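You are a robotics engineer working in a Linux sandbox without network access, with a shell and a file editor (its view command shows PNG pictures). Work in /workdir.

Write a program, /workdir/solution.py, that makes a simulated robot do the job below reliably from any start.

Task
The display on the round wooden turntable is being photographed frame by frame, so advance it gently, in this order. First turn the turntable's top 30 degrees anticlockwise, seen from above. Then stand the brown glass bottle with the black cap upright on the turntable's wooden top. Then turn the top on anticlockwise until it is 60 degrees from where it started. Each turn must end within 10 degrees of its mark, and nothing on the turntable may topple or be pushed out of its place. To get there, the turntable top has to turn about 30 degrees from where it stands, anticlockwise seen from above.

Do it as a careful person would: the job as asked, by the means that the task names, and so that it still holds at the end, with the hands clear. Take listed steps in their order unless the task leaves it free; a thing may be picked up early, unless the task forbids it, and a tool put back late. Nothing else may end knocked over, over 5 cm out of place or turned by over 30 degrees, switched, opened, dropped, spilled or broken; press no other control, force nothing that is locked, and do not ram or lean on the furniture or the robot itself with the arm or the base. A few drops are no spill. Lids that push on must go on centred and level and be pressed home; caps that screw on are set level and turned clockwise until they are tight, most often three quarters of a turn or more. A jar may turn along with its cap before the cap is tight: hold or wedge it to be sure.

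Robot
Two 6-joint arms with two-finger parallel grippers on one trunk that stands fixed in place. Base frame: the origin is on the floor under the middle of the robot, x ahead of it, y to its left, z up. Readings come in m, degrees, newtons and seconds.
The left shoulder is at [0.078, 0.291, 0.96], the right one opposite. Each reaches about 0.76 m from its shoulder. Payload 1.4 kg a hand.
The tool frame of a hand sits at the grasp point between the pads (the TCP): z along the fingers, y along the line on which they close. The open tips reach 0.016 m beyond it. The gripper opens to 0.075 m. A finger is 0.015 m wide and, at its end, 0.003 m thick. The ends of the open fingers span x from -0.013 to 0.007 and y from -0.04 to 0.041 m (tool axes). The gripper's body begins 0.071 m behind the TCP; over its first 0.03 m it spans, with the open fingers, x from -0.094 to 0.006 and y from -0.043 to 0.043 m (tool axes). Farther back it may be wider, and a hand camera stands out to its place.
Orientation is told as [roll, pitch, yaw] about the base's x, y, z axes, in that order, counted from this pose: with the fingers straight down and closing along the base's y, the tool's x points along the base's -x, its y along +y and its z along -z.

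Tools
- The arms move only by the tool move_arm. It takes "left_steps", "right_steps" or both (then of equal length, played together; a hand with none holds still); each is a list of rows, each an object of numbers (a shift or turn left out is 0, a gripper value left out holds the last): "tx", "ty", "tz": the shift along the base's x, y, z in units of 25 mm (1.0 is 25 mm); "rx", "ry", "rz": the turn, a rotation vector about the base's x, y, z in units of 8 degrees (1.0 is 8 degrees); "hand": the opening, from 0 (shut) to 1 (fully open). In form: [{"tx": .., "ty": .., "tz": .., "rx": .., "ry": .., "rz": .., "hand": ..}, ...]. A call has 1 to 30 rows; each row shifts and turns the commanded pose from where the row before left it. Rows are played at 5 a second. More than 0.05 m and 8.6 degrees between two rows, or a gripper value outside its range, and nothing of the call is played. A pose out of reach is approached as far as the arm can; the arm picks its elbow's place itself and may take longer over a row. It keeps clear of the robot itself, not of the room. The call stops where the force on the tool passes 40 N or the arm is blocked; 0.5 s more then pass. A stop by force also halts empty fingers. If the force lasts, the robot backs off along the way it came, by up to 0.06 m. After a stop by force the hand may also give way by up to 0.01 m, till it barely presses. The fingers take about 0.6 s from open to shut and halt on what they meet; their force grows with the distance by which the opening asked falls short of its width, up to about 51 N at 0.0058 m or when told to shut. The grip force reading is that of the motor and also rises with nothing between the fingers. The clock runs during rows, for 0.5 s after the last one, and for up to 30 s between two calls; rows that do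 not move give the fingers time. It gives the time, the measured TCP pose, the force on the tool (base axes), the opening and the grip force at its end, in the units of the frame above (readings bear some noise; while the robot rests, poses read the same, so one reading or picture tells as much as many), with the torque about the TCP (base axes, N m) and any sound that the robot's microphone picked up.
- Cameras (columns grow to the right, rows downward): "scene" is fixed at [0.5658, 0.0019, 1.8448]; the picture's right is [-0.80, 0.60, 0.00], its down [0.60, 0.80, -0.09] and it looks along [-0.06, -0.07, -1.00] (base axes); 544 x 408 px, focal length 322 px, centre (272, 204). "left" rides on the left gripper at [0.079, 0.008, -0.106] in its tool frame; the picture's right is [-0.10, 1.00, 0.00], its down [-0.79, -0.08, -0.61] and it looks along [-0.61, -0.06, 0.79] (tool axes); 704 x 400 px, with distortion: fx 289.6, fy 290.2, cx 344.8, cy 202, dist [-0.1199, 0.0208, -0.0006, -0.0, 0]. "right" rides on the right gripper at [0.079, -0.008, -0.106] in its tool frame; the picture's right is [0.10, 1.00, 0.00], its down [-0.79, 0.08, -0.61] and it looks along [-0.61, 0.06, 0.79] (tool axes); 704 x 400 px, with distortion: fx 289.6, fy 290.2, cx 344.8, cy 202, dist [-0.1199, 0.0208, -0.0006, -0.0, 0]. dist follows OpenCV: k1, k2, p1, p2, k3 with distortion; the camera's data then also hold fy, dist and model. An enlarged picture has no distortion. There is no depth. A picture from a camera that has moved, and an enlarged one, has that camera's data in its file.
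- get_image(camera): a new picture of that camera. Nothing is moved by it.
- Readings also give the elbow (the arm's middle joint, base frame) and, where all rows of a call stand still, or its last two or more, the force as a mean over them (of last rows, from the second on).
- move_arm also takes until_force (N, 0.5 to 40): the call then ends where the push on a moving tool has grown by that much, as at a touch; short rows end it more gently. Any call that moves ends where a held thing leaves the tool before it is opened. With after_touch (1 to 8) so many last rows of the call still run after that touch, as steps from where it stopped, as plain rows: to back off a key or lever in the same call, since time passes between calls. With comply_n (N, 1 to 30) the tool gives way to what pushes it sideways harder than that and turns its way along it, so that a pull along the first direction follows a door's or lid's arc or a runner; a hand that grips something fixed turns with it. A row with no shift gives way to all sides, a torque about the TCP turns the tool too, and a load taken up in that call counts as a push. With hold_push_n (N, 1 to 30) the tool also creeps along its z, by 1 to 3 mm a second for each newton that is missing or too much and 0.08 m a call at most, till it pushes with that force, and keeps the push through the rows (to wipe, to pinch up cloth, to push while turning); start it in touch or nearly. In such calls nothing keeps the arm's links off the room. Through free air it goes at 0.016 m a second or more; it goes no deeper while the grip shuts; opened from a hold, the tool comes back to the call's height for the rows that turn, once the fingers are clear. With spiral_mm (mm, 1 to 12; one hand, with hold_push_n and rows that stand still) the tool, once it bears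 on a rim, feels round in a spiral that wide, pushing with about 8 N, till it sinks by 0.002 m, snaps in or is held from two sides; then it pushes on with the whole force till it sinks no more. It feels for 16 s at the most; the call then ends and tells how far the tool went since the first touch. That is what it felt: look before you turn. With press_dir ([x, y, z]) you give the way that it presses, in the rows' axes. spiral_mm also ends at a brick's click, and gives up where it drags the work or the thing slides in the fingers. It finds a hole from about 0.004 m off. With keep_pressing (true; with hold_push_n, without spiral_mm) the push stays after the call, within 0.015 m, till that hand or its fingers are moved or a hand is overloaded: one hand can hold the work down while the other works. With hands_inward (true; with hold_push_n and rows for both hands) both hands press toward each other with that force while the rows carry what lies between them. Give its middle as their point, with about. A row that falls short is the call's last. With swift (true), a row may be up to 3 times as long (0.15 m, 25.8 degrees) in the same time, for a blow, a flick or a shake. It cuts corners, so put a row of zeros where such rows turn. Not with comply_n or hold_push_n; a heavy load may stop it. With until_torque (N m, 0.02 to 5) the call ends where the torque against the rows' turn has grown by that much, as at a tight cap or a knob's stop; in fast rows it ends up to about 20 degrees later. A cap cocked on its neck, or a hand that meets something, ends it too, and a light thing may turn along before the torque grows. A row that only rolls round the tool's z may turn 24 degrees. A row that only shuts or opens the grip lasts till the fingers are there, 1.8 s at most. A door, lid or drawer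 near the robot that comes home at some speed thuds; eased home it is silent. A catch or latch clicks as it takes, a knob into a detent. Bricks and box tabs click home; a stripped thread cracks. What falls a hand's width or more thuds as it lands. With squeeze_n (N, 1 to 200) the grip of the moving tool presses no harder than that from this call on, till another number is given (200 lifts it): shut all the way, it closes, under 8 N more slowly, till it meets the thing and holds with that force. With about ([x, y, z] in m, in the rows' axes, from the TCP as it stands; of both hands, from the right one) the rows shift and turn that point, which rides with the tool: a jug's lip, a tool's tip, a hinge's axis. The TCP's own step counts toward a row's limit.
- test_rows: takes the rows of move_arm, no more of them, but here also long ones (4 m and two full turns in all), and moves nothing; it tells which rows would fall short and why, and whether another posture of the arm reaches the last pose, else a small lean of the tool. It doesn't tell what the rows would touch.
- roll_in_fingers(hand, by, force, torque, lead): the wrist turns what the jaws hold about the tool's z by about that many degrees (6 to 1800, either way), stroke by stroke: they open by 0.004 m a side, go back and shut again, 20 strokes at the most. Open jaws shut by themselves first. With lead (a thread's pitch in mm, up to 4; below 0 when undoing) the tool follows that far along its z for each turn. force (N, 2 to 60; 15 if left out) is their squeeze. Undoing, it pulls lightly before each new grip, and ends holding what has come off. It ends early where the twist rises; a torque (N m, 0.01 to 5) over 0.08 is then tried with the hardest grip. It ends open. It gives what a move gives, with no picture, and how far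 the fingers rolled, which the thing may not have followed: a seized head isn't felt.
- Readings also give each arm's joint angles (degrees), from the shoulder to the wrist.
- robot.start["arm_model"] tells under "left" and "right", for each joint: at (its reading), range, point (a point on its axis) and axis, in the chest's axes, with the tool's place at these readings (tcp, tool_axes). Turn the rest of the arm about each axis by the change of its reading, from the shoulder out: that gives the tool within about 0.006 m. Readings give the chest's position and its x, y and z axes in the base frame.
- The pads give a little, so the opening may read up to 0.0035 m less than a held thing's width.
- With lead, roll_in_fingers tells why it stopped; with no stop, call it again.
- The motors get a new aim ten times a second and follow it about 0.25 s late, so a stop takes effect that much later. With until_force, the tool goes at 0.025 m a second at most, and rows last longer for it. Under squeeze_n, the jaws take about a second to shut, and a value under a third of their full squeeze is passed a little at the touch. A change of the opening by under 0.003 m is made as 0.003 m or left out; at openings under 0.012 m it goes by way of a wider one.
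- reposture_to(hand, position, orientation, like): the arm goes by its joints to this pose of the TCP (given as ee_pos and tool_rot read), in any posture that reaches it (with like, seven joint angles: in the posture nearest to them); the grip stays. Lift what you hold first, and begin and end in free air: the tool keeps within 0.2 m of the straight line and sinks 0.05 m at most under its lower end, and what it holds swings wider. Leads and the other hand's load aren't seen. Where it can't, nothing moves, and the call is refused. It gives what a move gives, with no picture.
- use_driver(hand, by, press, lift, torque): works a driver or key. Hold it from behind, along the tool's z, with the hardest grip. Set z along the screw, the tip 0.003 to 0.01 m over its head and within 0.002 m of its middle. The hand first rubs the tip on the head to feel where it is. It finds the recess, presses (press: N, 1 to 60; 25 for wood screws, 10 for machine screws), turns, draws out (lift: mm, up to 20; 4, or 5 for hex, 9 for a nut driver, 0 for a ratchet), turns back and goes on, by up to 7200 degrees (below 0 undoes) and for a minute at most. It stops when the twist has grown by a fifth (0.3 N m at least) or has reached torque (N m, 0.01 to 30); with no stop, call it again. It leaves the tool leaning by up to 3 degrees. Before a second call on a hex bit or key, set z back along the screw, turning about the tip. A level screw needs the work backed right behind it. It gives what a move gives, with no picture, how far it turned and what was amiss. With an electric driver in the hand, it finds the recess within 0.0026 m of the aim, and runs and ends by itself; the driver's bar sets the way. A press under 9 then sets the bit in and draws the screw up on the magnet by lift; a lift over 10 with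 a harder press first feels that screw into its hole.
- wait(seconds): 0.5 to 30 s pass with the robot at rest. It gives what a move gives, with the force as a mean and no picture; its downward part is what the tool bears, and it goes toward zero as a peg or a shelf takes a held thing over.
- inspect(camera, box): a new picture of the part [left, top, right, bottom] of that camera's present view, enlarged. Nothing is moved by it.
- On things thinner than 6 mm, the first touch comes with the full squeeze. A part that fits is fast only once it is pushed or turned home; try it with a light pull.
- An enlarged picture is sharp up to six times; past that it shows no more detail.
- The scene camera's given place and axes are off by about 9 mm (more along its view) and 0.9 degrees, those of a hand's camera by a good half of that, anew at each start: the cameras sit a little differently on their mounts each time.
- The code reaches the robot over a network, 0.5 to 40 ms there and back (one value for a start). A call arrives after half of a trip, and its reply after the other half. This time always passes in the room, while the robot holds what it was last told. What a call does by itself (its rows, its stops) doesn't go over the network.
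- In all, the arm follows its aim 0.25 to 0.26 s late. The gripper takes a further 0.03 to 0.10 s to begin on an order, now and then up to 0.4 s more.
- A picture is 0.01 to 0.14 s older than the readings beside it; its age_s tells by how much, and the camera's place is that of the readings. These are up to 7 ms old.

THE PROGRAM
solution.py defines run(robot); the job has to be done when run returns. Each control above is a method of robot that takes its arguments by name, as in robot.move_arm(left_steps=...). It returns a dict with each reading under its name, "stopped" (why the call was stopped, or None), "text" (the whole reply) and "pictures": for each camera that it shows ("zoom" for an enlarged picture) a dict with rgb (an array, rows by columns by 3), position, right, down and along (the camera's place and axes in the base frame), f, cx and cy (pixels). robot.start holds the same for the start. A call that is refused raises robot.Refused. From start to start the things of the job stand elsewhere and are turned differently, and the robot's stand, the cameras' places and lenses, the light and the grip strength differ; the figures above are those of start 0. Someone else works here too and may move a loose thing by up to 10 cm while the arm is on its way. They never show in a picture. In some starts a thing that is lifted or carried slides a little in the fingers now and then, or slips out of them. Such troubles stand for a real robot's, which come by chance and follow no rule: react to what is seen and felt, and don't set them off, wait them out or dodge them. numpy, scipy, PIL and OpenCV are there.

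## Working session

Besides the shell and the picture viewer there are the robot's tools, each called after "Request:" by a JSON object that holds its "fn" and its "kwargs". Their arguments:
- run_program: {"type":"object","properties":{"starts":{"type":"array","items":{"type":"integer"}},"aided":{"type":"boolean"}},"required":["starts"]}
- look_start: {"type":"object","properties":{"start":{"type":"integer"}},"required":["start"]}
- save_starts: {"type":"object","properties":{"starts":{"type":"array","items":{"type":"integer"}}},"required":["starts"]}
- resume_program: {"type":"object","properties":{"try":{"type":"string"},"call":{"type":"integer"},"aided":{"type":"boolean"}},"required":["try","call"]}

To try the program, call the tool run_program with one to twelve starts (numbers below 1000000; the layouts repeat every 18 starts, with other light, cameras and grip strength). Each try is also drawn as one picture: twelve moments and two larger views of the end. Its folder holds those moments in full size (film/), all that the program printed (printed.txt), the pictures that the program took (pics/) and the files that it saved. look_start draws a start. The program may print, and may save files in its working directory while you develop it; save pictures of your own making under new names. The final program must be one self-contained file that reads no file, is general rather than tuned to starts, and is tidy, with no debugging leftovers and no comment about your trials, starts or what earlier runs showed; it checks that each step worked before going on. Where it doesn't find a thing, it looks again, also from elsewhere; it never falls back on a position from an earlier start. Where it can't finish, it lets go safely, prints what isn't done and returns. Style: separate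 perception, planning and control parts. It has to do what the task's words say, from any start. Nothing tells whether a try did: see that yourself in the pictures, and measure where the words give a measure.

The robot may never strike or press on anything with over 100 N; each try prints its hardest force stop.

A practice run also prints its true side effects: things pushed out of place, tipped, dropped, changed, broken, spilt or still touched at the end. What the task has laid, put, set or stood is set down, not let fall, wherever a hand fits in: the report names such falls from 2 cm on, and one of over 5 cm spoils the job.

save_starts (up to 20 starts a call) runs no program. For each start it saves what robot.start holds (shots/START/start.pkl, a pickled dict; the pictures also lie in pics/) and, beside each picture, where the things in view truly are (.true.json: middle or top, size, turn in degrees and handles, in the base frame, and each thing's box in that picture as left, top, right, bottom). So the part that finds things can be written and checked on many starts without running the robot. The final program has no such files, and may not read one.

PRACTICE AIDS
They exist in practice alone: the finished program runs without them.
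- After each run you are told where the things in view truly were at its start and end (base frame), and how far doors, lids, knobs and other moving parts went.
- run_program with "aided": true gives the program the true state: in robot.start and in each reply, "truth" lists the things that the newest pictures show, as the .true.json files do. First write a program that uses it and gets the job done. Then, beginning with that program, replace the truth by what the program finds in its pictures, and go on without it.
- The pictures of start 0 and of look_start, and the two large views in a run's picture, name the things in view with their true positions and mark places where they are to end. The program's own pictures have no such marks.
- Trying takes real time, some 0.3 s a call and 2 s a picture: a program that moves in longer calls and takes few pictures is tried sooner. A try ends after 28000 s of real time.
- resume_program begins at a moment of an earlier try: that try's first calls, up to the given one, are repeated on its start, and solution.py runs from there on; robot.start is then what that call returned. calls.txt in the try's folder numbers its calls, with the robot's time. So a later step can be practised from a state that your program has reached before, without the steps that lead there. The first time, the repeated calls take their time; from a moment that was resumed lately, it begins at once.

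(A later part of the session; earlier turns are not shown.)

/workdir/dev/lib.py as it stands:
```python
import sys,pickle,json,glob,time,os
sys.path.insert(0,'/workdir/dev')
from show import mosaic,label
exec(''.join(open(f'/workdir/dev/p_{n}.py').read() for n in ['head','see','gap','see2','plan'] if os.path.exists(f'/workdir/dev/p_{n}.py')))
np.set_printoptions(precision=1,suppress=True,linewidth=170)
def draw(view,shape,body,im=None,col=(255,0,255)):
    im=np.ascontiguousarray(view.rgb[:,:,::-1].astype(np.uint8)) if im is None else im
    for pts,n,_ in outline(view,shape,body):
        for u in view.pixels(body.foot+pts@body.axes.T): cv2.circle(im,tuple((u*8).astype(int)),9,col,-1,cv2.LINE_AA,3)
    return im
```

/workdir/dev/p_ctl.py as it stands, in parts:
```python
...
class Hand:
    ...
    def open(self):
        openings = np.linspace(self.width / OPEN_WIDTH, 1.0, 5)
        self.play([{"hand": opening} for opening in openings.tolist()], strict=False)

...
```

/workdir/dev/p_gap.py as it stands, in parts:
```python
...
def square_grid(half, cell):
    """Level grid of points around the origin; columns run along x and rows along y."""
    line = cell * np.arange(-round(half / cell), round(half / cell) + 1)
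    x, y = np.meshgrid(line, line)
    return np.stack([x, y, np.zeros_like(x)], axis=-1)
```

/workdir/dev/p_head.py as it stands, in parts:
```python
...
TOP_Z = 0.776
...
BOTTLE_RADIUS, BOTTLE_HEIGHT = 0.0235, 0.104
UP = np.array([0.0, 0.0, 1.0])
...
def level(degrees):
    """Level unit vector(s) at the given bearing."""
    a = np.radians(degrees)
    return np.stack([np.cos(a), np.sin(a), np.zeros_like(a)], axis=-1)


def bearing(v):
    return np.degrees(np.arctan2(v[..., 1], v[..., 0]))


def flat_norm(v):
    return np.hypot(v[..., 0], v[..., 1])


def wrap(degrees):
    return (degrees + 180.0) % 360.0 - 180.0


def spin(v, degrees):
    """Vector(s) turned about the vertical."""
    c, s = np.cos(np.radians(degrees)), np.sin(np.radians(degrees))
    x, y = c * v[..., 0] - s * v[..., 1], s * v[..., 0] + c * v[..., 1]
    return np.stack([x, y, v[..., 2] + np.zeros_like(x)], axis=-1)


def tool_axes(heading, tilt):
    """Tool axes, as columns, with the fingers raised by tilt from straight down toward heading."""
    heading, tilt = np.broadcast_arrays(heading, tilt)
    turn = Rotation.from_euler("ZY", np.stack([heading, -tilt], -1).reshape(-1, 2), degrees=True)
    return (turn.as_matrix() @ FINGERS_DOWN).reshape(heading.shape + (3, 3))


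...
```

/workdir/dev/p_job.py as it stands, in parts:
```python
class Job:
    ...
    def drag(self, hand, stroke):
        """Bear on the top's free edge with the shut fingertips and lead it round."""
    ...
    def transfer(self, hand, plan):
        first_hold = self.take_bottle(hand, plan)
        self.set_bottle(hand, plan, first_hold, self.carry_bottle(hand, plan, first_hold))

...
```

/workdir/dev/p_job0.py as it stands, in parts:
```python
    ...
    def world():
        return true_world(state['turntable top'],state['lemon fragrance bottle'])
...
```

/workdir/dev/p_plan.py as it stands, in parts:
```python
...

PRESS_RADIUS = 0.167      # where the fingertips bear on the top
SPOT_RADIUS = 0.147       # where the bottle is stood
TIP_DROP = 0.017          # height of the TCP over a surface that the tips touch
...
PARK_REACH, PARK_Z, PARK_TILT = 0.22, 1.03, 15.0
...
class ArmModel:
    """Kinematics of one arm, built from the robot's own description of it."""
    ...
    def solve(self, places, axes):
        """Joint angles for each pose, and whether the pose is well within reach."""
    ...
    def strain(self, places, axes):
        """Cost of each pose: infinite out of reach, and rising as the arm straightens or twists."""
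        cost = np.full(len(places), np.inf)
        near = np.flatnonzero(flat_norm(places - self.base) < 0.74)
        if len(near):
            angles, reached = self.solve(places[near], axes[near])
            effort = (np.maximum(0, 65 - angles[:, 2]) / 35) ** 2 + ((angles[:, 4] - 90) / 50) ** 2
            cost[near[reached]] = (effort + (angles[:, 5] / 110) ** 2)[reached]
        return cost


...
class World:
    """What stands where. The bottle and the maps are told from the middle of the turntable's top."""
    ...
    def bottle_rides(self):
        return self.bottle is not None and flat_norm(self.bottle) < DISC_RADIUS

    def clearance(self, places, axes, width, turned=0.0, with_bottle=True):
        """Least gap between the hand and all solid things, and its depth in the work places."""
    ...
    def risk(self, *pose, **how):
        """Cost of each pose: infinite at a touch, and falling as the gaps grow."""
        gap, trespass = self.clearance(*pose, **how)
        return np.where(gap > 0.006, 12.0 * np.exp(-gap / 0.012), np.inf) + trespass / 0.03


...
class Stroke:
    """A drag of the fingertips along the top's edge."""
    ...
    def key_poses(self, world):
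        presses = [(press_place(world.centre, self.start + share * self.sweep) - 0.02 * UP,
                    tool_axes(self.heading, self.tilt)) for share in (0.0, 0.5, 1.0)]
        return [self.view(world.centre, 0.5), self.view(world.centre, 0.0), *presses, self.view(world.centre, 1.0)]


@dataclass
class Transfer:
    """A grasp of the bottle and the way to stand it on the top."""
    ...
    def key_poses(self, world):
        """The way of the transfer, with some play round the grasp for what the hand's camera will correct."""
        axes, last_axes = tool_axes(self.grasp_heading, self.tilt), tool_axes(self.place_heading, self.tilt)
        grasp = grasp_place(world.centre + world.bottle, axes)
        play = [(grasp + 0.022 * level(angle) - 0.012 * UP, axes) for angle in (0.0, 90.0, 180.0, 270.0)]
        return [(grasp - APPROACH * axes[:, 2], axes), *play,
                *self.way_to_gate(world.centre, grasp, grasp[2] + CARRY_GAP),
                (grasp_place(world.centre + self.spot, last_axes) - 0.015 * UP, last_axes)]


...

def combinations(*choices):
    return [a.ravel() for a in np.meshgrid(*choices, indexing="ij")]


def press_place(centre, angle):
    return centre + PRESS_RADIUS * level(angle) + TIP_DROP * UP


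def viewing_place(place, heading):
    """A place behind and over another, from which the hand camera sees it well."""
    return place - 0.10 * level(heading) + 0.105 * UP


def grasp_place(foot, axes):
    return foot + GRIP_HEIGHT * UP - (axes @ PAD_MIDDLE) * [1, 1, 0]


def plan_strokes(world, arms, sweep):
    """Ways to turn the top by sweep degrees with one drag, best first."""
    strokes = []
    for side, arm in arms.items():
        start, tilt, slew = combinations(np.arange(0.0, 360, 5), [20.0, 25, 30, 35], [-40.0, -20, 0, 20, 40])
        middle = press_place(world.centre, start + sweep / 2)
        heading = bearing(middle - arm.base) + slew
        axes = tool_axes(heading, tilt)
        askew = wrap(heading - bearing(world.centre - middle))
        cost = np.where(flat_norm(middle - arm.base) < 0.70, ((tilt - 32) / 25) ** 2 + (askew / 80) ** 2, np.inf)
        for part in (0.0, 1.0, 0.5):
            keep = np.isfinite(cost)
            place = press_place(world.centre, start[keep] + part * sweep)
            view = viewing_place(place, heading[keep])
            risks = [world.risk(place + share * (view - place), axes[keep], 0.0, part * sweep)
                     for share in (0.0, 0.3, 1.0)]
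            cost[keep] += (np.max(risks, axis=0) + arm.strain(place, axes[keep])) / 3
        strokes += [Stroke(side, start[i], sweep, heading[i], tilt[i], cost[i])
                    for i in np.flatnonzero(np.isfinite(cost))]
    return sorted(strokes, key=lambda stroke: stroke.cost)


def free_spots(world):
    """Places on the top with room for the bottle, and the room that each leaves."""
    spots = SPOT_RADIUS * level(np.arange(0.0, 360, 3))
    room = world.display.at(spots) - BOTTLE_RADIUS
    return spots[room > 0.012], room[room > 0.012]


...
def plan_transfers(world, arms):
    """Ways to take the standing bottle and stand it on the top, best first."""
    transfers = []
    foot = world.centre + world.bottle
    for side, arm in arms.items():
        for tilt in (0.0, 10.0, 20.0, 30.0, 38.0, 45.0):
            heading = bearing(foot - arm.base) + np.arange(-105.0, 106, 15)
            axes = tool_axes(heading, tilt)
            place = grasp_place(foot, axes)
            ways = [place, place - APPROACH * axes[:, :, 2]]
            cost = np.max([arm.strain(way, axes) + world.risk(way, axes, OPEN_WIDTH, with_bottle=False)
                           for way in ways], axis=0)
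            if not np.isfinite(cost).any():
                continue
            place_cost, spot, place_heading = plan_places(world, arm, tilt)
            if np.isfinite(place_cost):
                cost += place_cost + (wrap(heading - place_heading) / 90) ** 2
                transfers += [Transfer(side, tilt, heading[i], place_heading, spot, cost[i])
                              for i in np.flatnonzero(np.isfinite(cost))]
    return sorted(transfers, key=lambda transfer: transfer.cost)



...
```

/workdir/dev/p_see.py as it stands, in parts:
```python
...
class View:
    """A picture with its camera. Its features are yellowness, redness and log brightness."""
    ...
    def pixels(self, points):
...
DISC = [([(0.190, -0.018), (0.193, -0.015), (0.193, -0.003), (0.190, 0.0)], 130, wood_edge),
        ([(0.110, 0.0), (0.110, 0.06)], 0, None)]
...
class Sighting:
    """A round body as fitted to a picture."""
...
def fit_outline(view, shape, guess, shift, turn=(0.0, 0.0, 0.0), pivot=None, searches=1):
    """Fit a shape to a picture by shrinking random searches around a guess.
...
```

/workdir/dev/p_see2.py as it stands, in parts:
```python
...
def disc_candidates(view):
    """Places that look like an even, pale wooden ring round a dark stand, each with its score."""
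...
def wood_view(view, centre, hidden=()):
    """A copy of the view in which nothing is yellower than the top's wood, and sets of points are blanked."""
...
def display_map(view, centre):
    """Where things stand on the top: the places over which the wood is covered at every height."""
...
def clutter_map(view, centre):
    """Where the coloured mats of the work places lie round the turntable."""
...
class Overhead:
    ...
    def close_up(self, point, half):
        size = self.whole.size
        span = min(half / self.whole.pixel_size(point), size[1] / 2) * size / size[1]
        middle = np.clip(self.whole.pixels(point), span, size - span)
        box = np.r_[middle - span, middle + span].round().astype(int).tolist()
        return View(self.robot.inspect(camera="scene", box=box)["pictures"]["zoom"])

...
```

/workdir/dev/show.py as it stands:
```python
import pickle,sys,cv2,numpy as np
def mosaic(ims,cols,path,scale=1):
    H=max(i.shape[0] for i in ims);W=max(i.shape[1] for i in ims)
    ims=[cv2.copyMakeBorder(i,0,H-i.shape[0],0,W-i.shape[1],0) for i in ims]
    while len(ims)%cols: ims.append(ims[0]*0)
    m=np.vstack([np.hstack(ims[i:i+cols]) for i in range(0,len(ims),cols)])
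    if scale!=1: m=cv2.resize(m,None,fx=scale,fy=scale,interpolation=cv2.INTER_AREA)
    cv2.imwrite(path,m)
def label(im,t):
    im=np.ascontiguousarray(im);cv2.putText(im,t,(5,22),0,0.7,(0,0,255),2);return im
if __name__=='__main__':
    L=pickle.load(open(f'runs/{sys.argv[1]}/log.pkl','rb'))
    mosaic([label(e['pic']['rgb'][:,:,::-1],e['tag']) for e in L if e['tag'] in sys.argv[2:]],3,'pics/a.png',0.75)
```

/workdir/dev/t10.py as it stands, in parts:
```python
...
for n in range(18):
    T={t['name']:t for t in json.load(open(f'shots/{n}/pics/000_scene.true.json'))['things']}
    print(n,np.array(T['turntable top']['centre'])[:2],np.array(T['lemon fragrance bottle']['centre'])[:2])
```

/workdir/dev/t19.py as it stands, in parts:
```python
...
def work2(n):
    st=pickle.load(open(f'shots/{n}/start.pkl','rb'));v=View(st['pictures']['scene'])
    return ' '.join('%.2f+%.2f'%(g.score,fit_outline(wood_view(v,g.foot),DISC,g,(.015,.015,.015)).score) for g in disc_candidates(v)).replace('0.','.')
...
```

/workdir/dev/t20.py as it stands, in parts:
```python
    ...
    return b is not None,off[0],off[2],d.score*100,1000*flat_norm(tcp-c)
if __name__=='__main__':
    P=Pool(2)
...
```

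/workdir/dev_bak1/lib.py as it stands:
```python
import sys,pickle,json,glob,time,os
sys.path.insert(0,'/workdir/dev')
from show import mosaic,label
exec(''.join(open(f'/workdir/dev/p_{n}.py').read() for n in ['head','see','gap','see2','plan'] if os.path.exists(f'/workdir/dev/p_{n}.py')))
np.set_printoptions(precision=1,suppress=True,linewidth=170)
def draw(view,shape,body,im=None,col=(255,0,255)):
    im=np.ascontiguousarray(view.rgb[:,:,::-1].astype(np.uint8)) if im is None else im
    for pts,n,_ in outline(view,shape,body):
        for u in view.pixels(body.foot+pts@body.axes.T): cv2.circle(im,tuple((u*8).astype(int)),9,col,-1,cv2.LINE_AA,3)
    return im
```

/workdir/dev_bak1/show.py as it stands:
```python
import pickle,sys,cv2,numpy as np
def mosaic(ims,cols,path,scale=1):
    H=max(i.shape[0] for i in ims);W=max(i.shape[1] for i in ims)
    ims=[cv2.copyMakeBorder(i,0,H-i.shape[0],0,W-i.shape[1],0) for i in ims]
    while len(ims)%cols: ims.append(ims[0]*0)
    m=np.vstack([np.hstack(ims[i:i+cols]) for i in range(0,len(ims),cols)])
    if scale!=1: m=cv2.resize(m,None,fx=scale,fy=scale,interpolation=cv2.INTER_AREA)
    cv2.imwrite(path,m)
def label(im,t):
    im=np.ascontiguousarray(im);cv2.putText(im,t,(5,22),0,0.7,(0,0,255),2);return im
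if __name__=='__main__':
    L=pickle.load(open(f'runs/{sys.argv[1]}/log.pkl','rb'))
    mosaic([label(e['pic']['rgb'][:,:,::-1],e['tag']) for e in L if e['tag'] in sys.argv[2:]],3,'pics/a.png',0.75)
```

```bash
cd /workdir; python3 - <<'F'
def sub(path,a,b):
    s=open(path).read(); assert s.count(a)==1,(path,a); open(path,'w').write(s.replace(a,b))
P='dev/p_plan.py'
sub(P,'SPOT_RADIUS = 0.147','SPOT_RADIUS = 0.150')
sub(P,'PRESS_RADIUS = 0.167','PRESS_RADIUS = 0.169')
sub(P,'[30, 4]','[38, 4]')
sub(P,'effort = (np.maximum(0, 65 - angles[:, 2]) / 35) ** 2 + ((angles','effort = 7.0 * np.exp((40 - angles[:, 2]) / 11) + ((angles')
sub(P,'''        return [self.view(world.centre, 0.5), self.view(world.centre, 0.0), *presses, self.view(world.centre, 1.0)]
''','''        return [self.view(world.centre, 0.5), self.view(world.centre, 0.0), *presses, self.view(world.centre, 1.0)]

    def resembles(self, other):
        return isinstance(other, Stroke) and other.side == self.side and abs(wrap(other.start - self.start)) < 12
''')
sub(P,'''                (grasp_place(world.centre + self.spot, last_axes) - 0.015 * UP, last_axes)]
''','''                (grasp_place(world.centre + 0.9 * self.spot, last_axes) - 0.015 * UP, last_axes)]

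    def resembles(self, other):
        return (isinstance(other, Transfer) and (other.side, other.tilt) == (self.side, self.tilt)
                and abs(wrap(other.grasp_heading - self.grasp_heading)) < 20)
''')
s=open(P).read()
i=s.index('def plan_strokes');j=s.index('def free_spots')
s=s[:i]+'''def strokes_of(world, side, arm, sweep):
    """All ways in which one arm can turn the top by sweep degrees with one drag."""
    start, tilt, slew = combinations(np.arange(0.0, 360, 5), [20.0, 25, 30, 35], [-40.0, -20, -10, 0, 10, 20, 40])
    middle = press_place(world.centre, start + sweep / 2)
    heading = bearing(middle - arm.base) + slew
    axes = tool_axes(heading, tilt)
    worst = np.where(flat_norm(middle - arm.base) < 0.66, 0.0, np.inf)
    for turned in (0.0, sweep, sweep / 2):
        keep = np.isfinite(worst)
        place = press_place(world.centre, start[keep] + turned)
        view = viewing_place(place, heading[keep])
        risks = [world.risk(place + share * (view - place), axes[keep], 0.0, turned) for share in (0.0, 0.3, 1.0)]
        worst[keep] = np.maximum(worst[keep], np.max(risks, axis=0) + arm.strain(place, axes[keep]))
    cost = worst + ((tilt - 32) / 25) ** 2 + (wrap(heading - bearing(world.centre - middle)) / 80) ** 2
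    return [Stroke(side, start[i], sweep, heading[i], tilt[i], cost[i]) for i in np.flatnonzero(np.isfinite(cost))]


def plan_strokes(world, arms, turn):
    """Drags that make the whole of a turn and, at a higher cost, those that make half of it."""
    shares = (1.0, 0.5) if abs(turn) > 20 else (1.0,)
    return [replace(stroke, cost=stroke.cost + 3.0 * (1 - share)) for share in shares
            for side, arm in arms.items() for stroke in strokes_of(world, side, arm, share * turn)]


'''+s[j:]
s=s.replace('''    return sorted(transfers, key=lambda transfer: transfer.cost)

''','''    return transfers
''').replace('"""Ways to take the standing bottle and stand it on the top, best first."""','"""Ways to take the standing bottle and stand it on the top."""')
s=s.replace('''def combinations(''','''def lookouts(base, centre):
    """High poses from which a hand's camera overlooks the table round the turntable."""
    azimuths = bearing(centre - base) + np.array([0.0, -25.0, 25.0])
    return [(base + 0.28 * level(azimuth) + PARK_Z * UP, tool_axes(azimuth, tilt))
            for azimuth, tilt in zip(azimuths, (35.0, 20.0, 20.0))]


def combinations(''')
open(P,'w').write(s)
F
cat > dev/t21.py <<'F'
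from lib import *
from multiprocessing import Pool
class Turned:
    def __init__(s,m,a): s.m,s.a=m,a
    def at(s,p): return s.m.at(spin(p,-s.a))
def work(n):
    st=pickle.load(open(f'shots/{n}/start.pkl','rb'));T={t['name']:t for t in json.load(open(f'shots/{n}/pics/000_scene.true.json'))['things']}
    v=View(st['pictures']['scene']);c=np.array(T['turntable top']['centre']);c[2]=TOP_Z
    g=disc_candidates(v)[0];d=fit_outline(wood_view(v,g.foot),DISC,g,(0.015,0.015,0.015),searches=2)
    D=display_map(v,d.foot);b=np.array(T['lemon fragrance bottle']['centre'])-0.05*UP-c
    w=World(c,0.,D,clutter_map(v,d.foot),b);arms={k:ArmModel(st,k) for k in('left','right')};o=[str(n)];t0=time.time()
    for _ in range(6):
        mark=60 if w.bottle_rides() else 30
        if abs(mark-w.turned)>3:
            S=min(plan_strokes(w,arms,mark-w.turned),key=lambda s:s.cost);P=press_place(c,S.start+np.array([0,.5,1])*S.sweep);A=tool_axes([S.heading]*3,S.tilt)
            gap=min(w.clearance(P[i:i+1],A[:1],0,S.sweep*i/2)[0][0] for i in range(3))
            o.append(f'{S.side[0]}{S.start:.0f}+{S.sweep:.0f} t{S.tilt:.0f} c{S.cost:.1f} e{arms[S.side].solve(P,A)[0][:,2].min():.0f} g{1000*gap:.0f}')
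            w=replace(w,turned=w.turned+S.sweep,display=Turned(D,w.turned+S.sweep),bottle=spin(w.bottle,S.sweep) if w.bottle_rides() else w.bottle)
        elif not w.bottle_rides():
            S=min(plan_transfers(w,arms),key=lambda s:s.cost);A=tool_axes([S.grasp_heading,S.place_heading],S.tilt);P=np.array([grasp_place(c+x,a) for x,a in zip((w.bottle,S.spot),A)])
            o.append(f'T{S.side[0]} t{S.tilt:.0f} h{S.grasp_heading:.0f}>{S.place_heading:.0f} @{bearing(S.spot)%360:.0f} c{S.cost:.1f} e{arms[S.side].solve(P,A)[0][1,2]:.0f} room{1000*(w.display.at(S.spot[None])[0]-BOTTLE_RADIUS):.0f} g{(1000*w.clearance(P,A,.075,with_bottle=False)[0]).round().astype(int)}')
            w=replace(w,bottle=S.spot)
    return ' | '.join(o)+' %.0fs'%(time.time()-t0)
if __name__=='__main__': print('\n'.join(Pool(2).map(work,range(18))))
F
OMP_NUM_THREADS=1 python3 dev/t21.py
```

```text
multiprocessing.pool.RemoteTraceback: 
"""
Traceback (most recent call last):
  File "/workdir/dev/t21.py", line 15, in work
    S=min(plan_strokes(w,arms,mark-w.turned),key=lambda s:s.cost);P=press_place(c,S.start+np.array([0,.5,1])*S.sweep);A=tool_axes([S.heading]*3,S.tilt)
ValueError: min() iterable argument is empty
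"""

The above exception was the direct cause of the following exception:

Traceback (most recent call last):
  File "/workdir/dev/t21.py", line 24, in <module>
    if __name__=='__main__': print('\n'.join(Pool(2).map(work,range(18))))
                                             ~~~~~~~~~~~^^^^^^^^^^^^^^^^
ValueError: min() iterable argument is empty
```

```bash
cd /workdir; sed -i "s/            S=min(plan_strokes(w,arms,mark-w.turned),key=lambda s:s.cost);/            S=min(plan_strokes(w,arms,mark-w.turned),key=lambda s:s.cost,default=None)\n            if S is None: o.append('NONE');break\n            /" dev/t21.py; OMP_NUM_THREADS=1 python3 dev/t21.py
```

```text
0 | r205+30 t35 c1.0 e75 g35 | Tr t45 h27>10 @177 c5.1 e88 room46 g[47 26] | r220+30 t35 c2.6 e57 g27 2s
1 | r100+30 t35 c2.3 e128 g23 | Tr t0 h-14>-116 @192 c11.8 e112 room47 g[41 17] | r130+30 t35 c1.8 e144 g28 2s
2 | r210+30 t35 c1.2 e69 g36 | Tr t45 h5>40 @240 c9.0 e70 room47 g[40 21] | l140+30 t35 c5.0 e60 g13 1s
3 | r205+30 t35 c1.1 e70 g35 | Tr t45 h24>-0 @177 c4.5 e73 room44 g[47 27] | l120+30 t35 c2.4 e60 g28 2s
4 | r195+30 t35 c2.4 e58 g25 | Tr t45 h27>8 @177 c6.7 e70 room43 g[47 22] | r215+15 t35 c4.7 e54 g21 | r165+15 t35 c7.3 e48 g13 1s
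5 | r205+15 t35 c4.0 e56 g31 | r210+15 t35 c3.3 e53 g21 | Tr t45 h29>13 @177 c7.7 e58 room40 g[47 19] | r205+15 t35 c6.0 e56 g17 | l140+15 t35 c4.8 e49 g19 1s
6 | r205+30 t35 c1.1 e70 g35 | Tr t45 h34>-1 @180 c7.3 e75 room37 g[47 24] | l120+30 t35 c2.1 e60 g26 2s
7 | r215+30 t35 c0.9 e86 g35 | Tr t45 h15>-3 @180 c5.5 e100 room35 g[47 21] | r225+30 t35 c1.5 e75 g32 2s
8 | r205+15 t35 c3.0 e63 g32 | r215+15 t35 c4.3 e53 g21 | Tr t45 h37>40 @234 c13.9 e49 room45 g[34 13] | NONE 1s
9 | r195+30 t35 c2.1 e58 g28 | Tr t45 h32>9 @174 c7.8 e68 room37 g[47 24] | r215+15 t35 c4.6 e54 g23 | r220+15 t35 c6.5 e48 g14 1s
10 | r205+30 t35 c0.9 e77 g35 | Tr t38 h35>6 @177 c6.4 e85 room40 g[63 21] | r220+30 t35 c2.6 e58 g21 2s
11 | r210+30 t35 c0.8 e89 g36 | Tr t45 h41>40 @243 c8.6 e88 room47 g[46 23] | l140+30 t35 c4.1 e78 g13 1s
12 | r205+30 t35 c1.0 e75 g35 | Tr t45 h33>11 @174 c6.8 e87 room38 g[47 23] | r215+30 t35 c2.4 e64 g22 2s
13 | r195+30 t35 c2.9 e53 g24 | Tr t45 h29>12 @180 c8.0 e60 room39 g[47 22] | r210+15 t35 c6.7 e53 g16 | l140+15 t35 c4.6 e49 g19 1s
14 | r210+30 t35 c0.8 e89 g36 | Tr t38 h43>-2 @177 c5.9 e90 room43 g[60 24] | r225+30 t35 c1.4 e75 g33 2s
15 | r205+30 t35 c1.0 e75 g35 | Tr t45 h27>-5 @177 c7.2 e83 room35 g[47 21] | r225+15 t35 c2.7 e70 g36 | l135+15 t35 c2.2 e62 g27 2s
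16 | r200+30 t35 c2.9 e53 g31 | Tr t45 h41>25 @237 c11.3 e55 room47 g[47 17] | NONE 1s
17 | l145+30 t35 c1.8 e60 g30 | Tr t38 h33>8 @177 c5.1 e101 room42 g[63 25] | l120+30 t35 c2.1 e62 g27 2s
```

```bash
cd /workdir; cat > dev/t22.py <<'F'
from lib import *
ims=[]
for n in (0,2,8,11,16,13):
    st=pickle.load(open(f'shots/{n}/start.pkl','rb'));T=json.load(open(f'shots/{n}/pics/000_scene.true.json'))['things']
    c=[t for t in T if t['name']=='turntable top'][0]['centre']
    print(n,sorted((int(bearing(np.array(t['centre'])-c)%360),int(1000*flat_norm(np.array(t['centre'])-c))) for t in T if t['name']=='dye bottle'))
    v=View(st['pictures']['scene']);g=disc_candidates(v)[0];d=fit_outline(wood_view(v,g.foot),DISC,g,(0.015,0.015,0.015),searches=2)
    D=display_map(v,d.foot);G=square_grid(.3,.002);im=cv2.remap(v.rgb,v.pixels(d.foot+G).astype(np.float32),None,1)[:,:,::-1].astype(np.uint8).copy()
    im[np.abs(D.gaps)<.003]=(255,0,255);ims.append(label(np.ascontiguousarray(im[::-1]),str(n)))
mosaic(ims,3,'pics/a.png',1.3)
F
python3 dev/t22.py
```

```text
0 []
2 [(174, 98)]
8 []
11 []
16 []
13 []
```

View /workdir/pics/a.png

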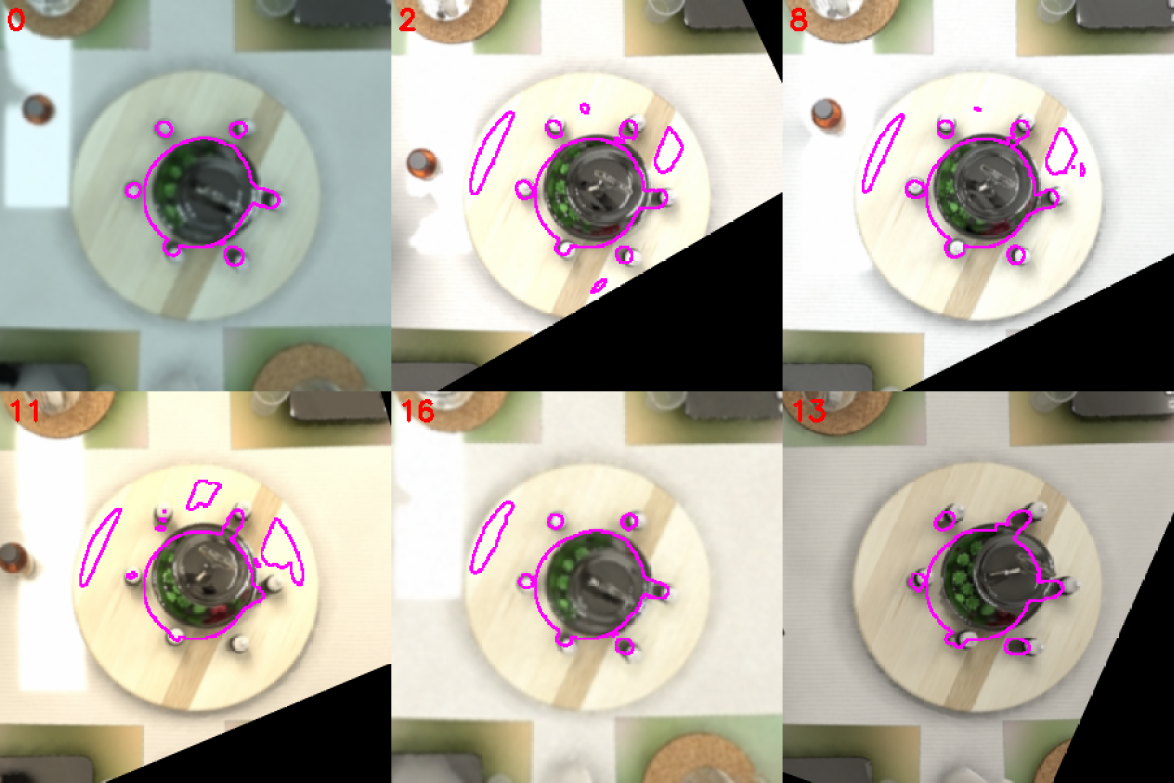

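```bash
cd /workdir; cat > dev/t23.py <<'F'
from lib import *
ims=[];seen=set()
for p in sorted(glob.glob('runs/01[1-9]*/log.pkl')+glob.glob('runs/0[2-9]*/log.pkl'))[::-1]:
    n=p.split('/')[1][4:]
    if n in seen or (len(sys.argv)>1 and n[5:] not in sys.argv[1:]): continue
    L=[e for e in pickle.load(open(p,'rb')) if e['where'][1]=='close_up' and e['fits'] and e['fits'][0]['disc'] and e['fits'][0]['score']>.45]
    if len(L)<2: continue
    seen.add(n);e=L[1];v=View(e['pic']);f=e['fits'][0];d=fit_outline(wood_view(v,f['foot']),DISC,Sighting(f['foot']),(0.015,0.015,0.015),searches=2)
    D=display_map(v,d.foot);G=square_grid(.3,.002);im=cv2.remap(v.rgb,v.pixels(d.foot+G).astype(np.float32),None,1)[:,:,::-1].astype(np.uint8).copy()
    im[np.abs(D.gaps)<.003]=(255,0,255);ims.append(label(np.ascontiguousarray(im[::-1][45:-45,45:-45]),n))
mosaic(ims,4,'pics/a.png',1.7)
F
python3 dev/t23.py
```

```text
(no output)
```

View /workdir/pics/a.png

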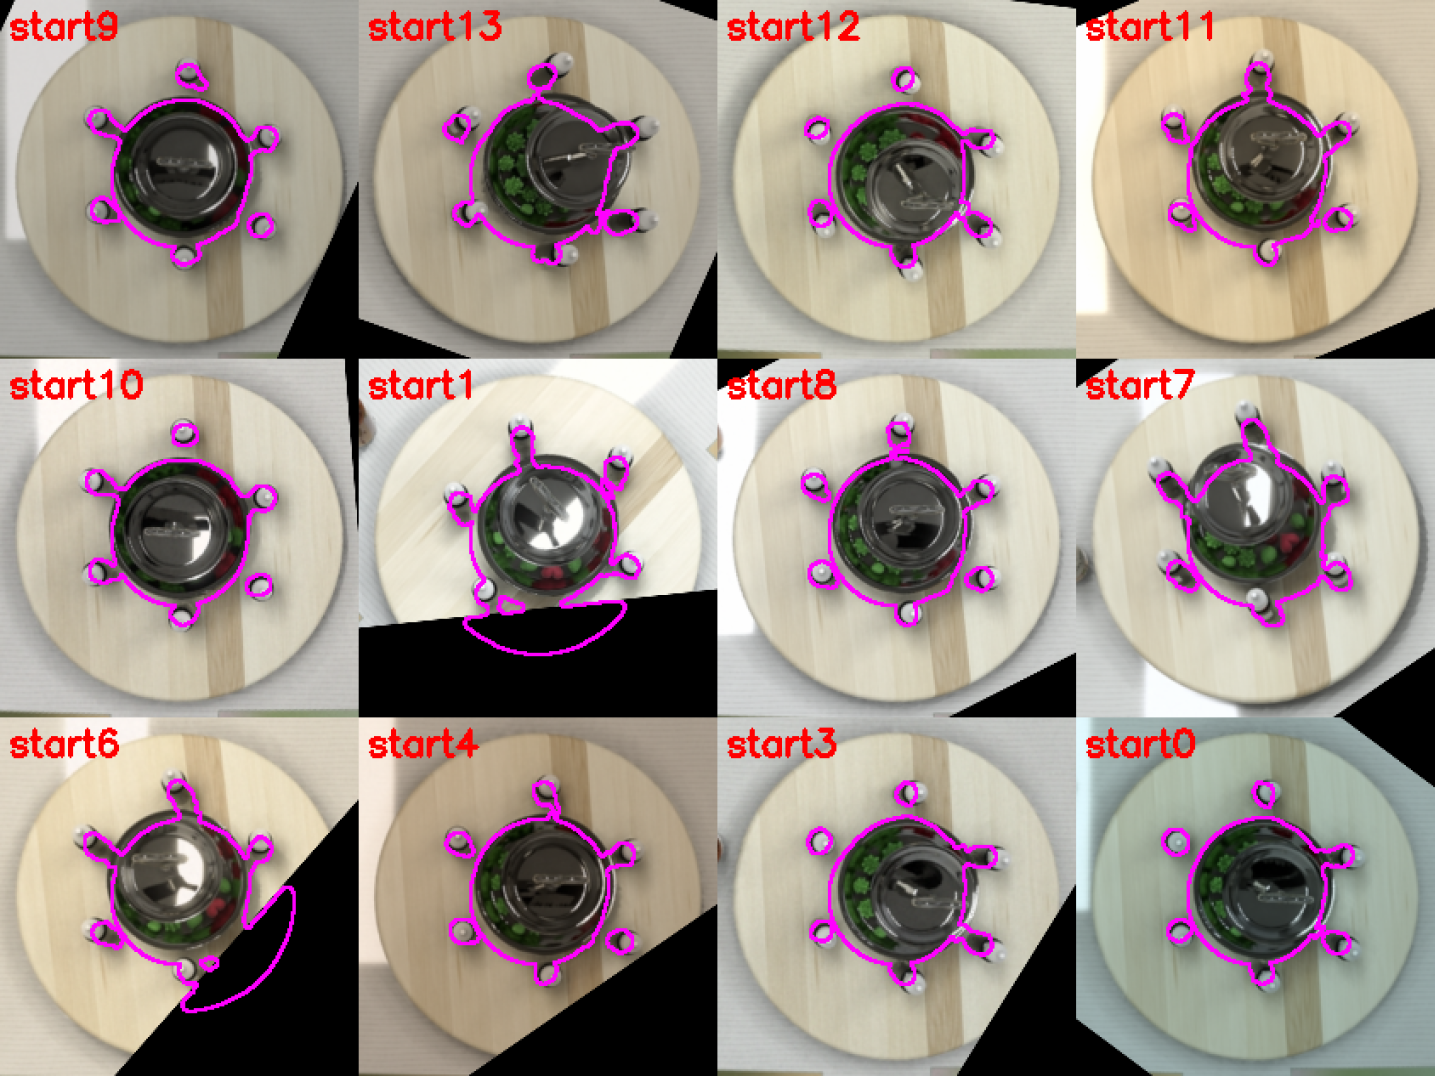

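```bash
cd /workdir; python3 - <<'F'
s=open('dev/t21.py').read()
s=s.replace("    D=display_map(v,d.foot);","""    v0=View(pickle.load(open('shots/0/start.pkl','rb'))['pictures']['scene']);g=disc_candidates(v0)[0];d0=fit_outline(wood_view(v0,g.foot),DISC,g,(0.015,0.015,0.015),searches=2)
    D=Turned(display_map(v0,d0.foot),-45. if n==1 else 0.);""")
open('dev/t21.py','w').write(s)
F
OMP_NUM_THREADS=1 python3 dev/t21.py
```

```text
0 | r205+30 t35 c1.0 e75 g35 | Tr t45 h27>10 @177 c5.1 e88 room46 g[47 26] | r220+30 t35 c2.6 e57 g27 2s
1 | r215+30 t35 c1.5 e102 g36 | Tr t0 h-14>-116 @192 c11.8 e112 room47 g[41 17] | r130+30 t35 c1.4 e144 g34 2s
2 | r205+30 t35 c1.0 e75 g35 | Tr t45 h35>10 @177 c4.4 e88 room46 g[47 26] | r220+30 t35 c2.6 e57 g27 2s
3 | r205+30 t35 c1.1 e70 g35 | Tr t45 h24>-1 @180 c4.4 e75 room43 g[47 29] | l120+30 t35 c2.3 e60 g28 2s
4 | r195+30 t35 c2.2 e60 g23 | Tr t45 h27>8 @177 c6.1 e70 room46 g[47 27] | r215+15 t35 c4.6 e54 g22 | r165+15 t35 c7.3 e48 g13 1s
5 | r205+15 t35 c3.8 e56 g34 | r210+15 t35 c3.1 e53 g23 | Tr t45 h29>13 @177 c6.4 e58 room46 g[47 25] | r205+15 t35 c5.4 e56 g19 | l140+15 t35 c4.4 e49 g20 1s
6 | r205+30 t35 c1.1 e70 g35 | Tr t45 h34>-1 @180 c6.3 e75 room43 g[47 29] | l120+30 t35 c2.3 e60 g28 2s
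7 | r215+30 t35 c0.9 e86 g35 | Tr t45 h15>-3 @180 c4.0 e100 room43 g[47 28] | r225+30 t35 c1.4 e75 g35 2s
8 | r195+30 t35 c2.2 e60 g23 | Tr t45 h37>8 @177 c5.3 e70 room46 g[47 27] | r215+15 t35 c4.6 e54 g22 | r165+15 t35 c7.4 e48 g13 1s
9 | r195+30 t35 c2.2 e60 g23 | Tr t45 h32>8 @177 c6.8 e69 room46 g[47 27] | r215+15 t35 c4.6 e54 g22 | r165+15 t35 c7.4 e48 g13 1s
10 | r205+30 t35 c0.9 e77 g35 | Tr t38 h35>6 @177 c5.1 e85 room46 g[63 28] | r220+30 t35 c2.3 e58 g23 2s
11 | r205+30 t35 c0.8 e94 g35 | Tr t45 h41>13 @177 c4.8 e103 room46 g[47 25] | r225+30 t35 c1.4 e75 g35 2s
12 | r205+30 t35 c1.0 e75 g35 | Tr t45 h33>10 @177 c6.1 e88 room46 g[47 26] | r220+30 t35 c2.5 e57 g27 2s
13 | r195+30 t35 c3.0 e53 g22 | Tr t45 h29>13 @177 c7.3 e58 room46 g[47 25] | r205+15 t35 c5.4 e56 g19 | l140+15 t35 c4.3 e49 g20 1s
14 | r205+30 t35 c0.8 e94 g35 | Tr t38 h43>12 @180 c5.8 e96 room43 g[60 23] | r225+30 t35 c1.4 e75 g35 2s
15 | r205+30 t35 c1.0 e75 g35 | Tr t45 h27>10 @177 c5.4 e88 room46 g[47 26] | r220+30 t35 c2.5 e57 g27 2s
16 | r195+30 t35 c2.2 e60 g23 | Tr t45 h26>8 @177 c6.2 e70 room46 g[47 27] | r215+15 t35 c4.6 e54 g22 | r165+15 t35 c7.4 e48 g13 1s
17 | r205+30 t35 c0.8 e95 g35 | Tr t38 h33>8 @177 c4.8 e101 room46 g[63 27] | r225+30 t35 c1.2 e76 g34 2s
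```

```bash
cd /workdir; cat > dev/t24.py <<'F'
from lib import *
from t21 import Turned
v0=View(pickle.load(open('shots/0/start.pkl','rb'))['pictures']['scene']);g=disc_candidates(v0)[0];d0=fit_outline(wood_view(v0,g.foot),DISC,g,(0.015,0.015,0.015),searches=2);D=display_map(v0,d0.foot)
for n in (4,5,0):
    st=pickle.load(open(f'shots/{n}/start.pkl','rb'));T={t['name']:t for t in json.load(open(f'shots/{n}/pics/000_scene.true.json'))['things']}
    v=View(st['pictures']['scene']);c=np.array(T['turntable top']['centre']);c[2]=TOP_Z
    g=disc_candidates(v)[0];arms={k:ArmModel(st,k) for k in('left','right')}
    for a in (165,171,177,183,189):
        w=World(c,30.,Turned(D,30),clutter_map(v,g.foot),SPOT_RADIUS*level(a));o=[]
        for side in arms:
          for sw in (30,15):
            S=min(strokes_of(w,side,arms[side],sw),key=lambda s:s.cost,default=None)
            if S is None: o.append('-');continue
            P=press_place(c,S.start+np.array([0,.5,1])*S.sweep);A=tool_axes([S.heading]*3,S.tilt)
            gap=min(w.clearance(P[i:i+1],A[:1],0,S.sweep*i/2)[0][0] for i in range(3))
            o.append(f'{S.side[0]}{S.start:.0f}+{S.sweep:.0f} h{S.heading:.0f} t{S.tilt:.0f} c{S.cost:.1f} e{arms[S.side].solve(P,A)[0][:,2].min():.0f} g{1000*gap:.0f}')
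        print(n,a,'room %.0f'%(1000*(w.display.at(w.bottle[None])[0]-BOTTLE_RADIUS)),' | '.join(o))
F
python3 dev/t24.py
```

```text
4 165 room 23 - | - | r195+30 h25 t35 c3.4 e59 g17 | r195+15 h17 t35 c2.7 e70 g20
4 171 room 34 - | - | r200+30 h23 t35 c5.2 e53 g17 | r200+15 h15 t35 c3.0 e67 g19
4 177 room 46 - | - | r205+30 h22 t35 c8.5 e46 g12 | r215+15 h1 t35 c3.1 e54 g22
4 183 room 39 - | - | - | r215+15 h11 t35 c4.1 e55 g17
4 189 room 32 - | - | r160+30 h25 t35 c8.6 e46 g12 | r220+15 h10 t35 c6.4 e48 g17
5 165 room 23 l135+30 h-13 t35 c7.7 e45 g13 | l140+15 h-32 t35 c7.3 e48 g11 | r195+30 h19 t35 c4.5 e53 g19 | r195+15 h12 t35 c2.9 e61 g22
5 171 room 34 l140+30 h-24 t35 c6.9 e50 g13 | l145+15 h-24 t35 c6.1 e53 g13 | r200+30 h28 t35 c7.0 e45 g17 | r200+15 h20 t35 c3.4 e60 g20
5 177 room 46 l140+30 h-24 t35 c6.9 e50 g13 | l145+15 h-24 t35 c6.1 e53 g13 | - | r205+15 h29 t35 c3.9 e56 g19
5 183 room 39 l140+30 h-24 t35 c6.9 e50 g13 | l150+15 h-25 t35 c6.1 e53 g13 | - | r215+15 h16 t35 c5.5 e48 g16
5 189 room 32 l140+30 h-24 t35 c6.9 e50 g13 | l150+15 h-25 t35 c6.1 e53 g13 | - | r215+15 h26 t35 c9.2 e46 g11
0 165 room 23 l125+30 h-6 t35 c3.5 e53 g24 | l125+15 h-24 t35 c2.8 e55 g22 | r215+30 h1 t35 c2.3 e64 g23 | r225+15 h10 t35 c1.2 e70 g36
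0 171 room 34 l125+30 h-6 t35 c3.5 e53 g24 | l125+15 h-24 t35 c2.8 e55 g22 | r215+30 h1 t35 c2.3 e64 g23 | r225+15 h10 t35 c1.2 e70 g36
0 177 room 46 l125+30 h-6 t35 c3.5 e53 g24 | l125+15 h-24 t35 c2.8 e55 g22 | r220+30 h9 t35 c2.6 e57 g27 | r225+15 h10 t35 c1.2 e70 g36
0 183 room 39 l125+30 h-6 t35 c3.5 e53 g24 | l125+15 h-24 t35 c2.8 e55 g22 | r215+30 h21 t35 c3.4 e63 g16 | r225+15 h10 t35 c1.2 e70 g36
0 189 room 32 l125+30 h-6 t35 c3.5 e53 g24 | l125+15 h-24 t35 c2.8 e55 g22 | r160+30 h17 t35 c4.4 e70 g14 | r230+15 h19 t35 c1.6 e63 g35
```

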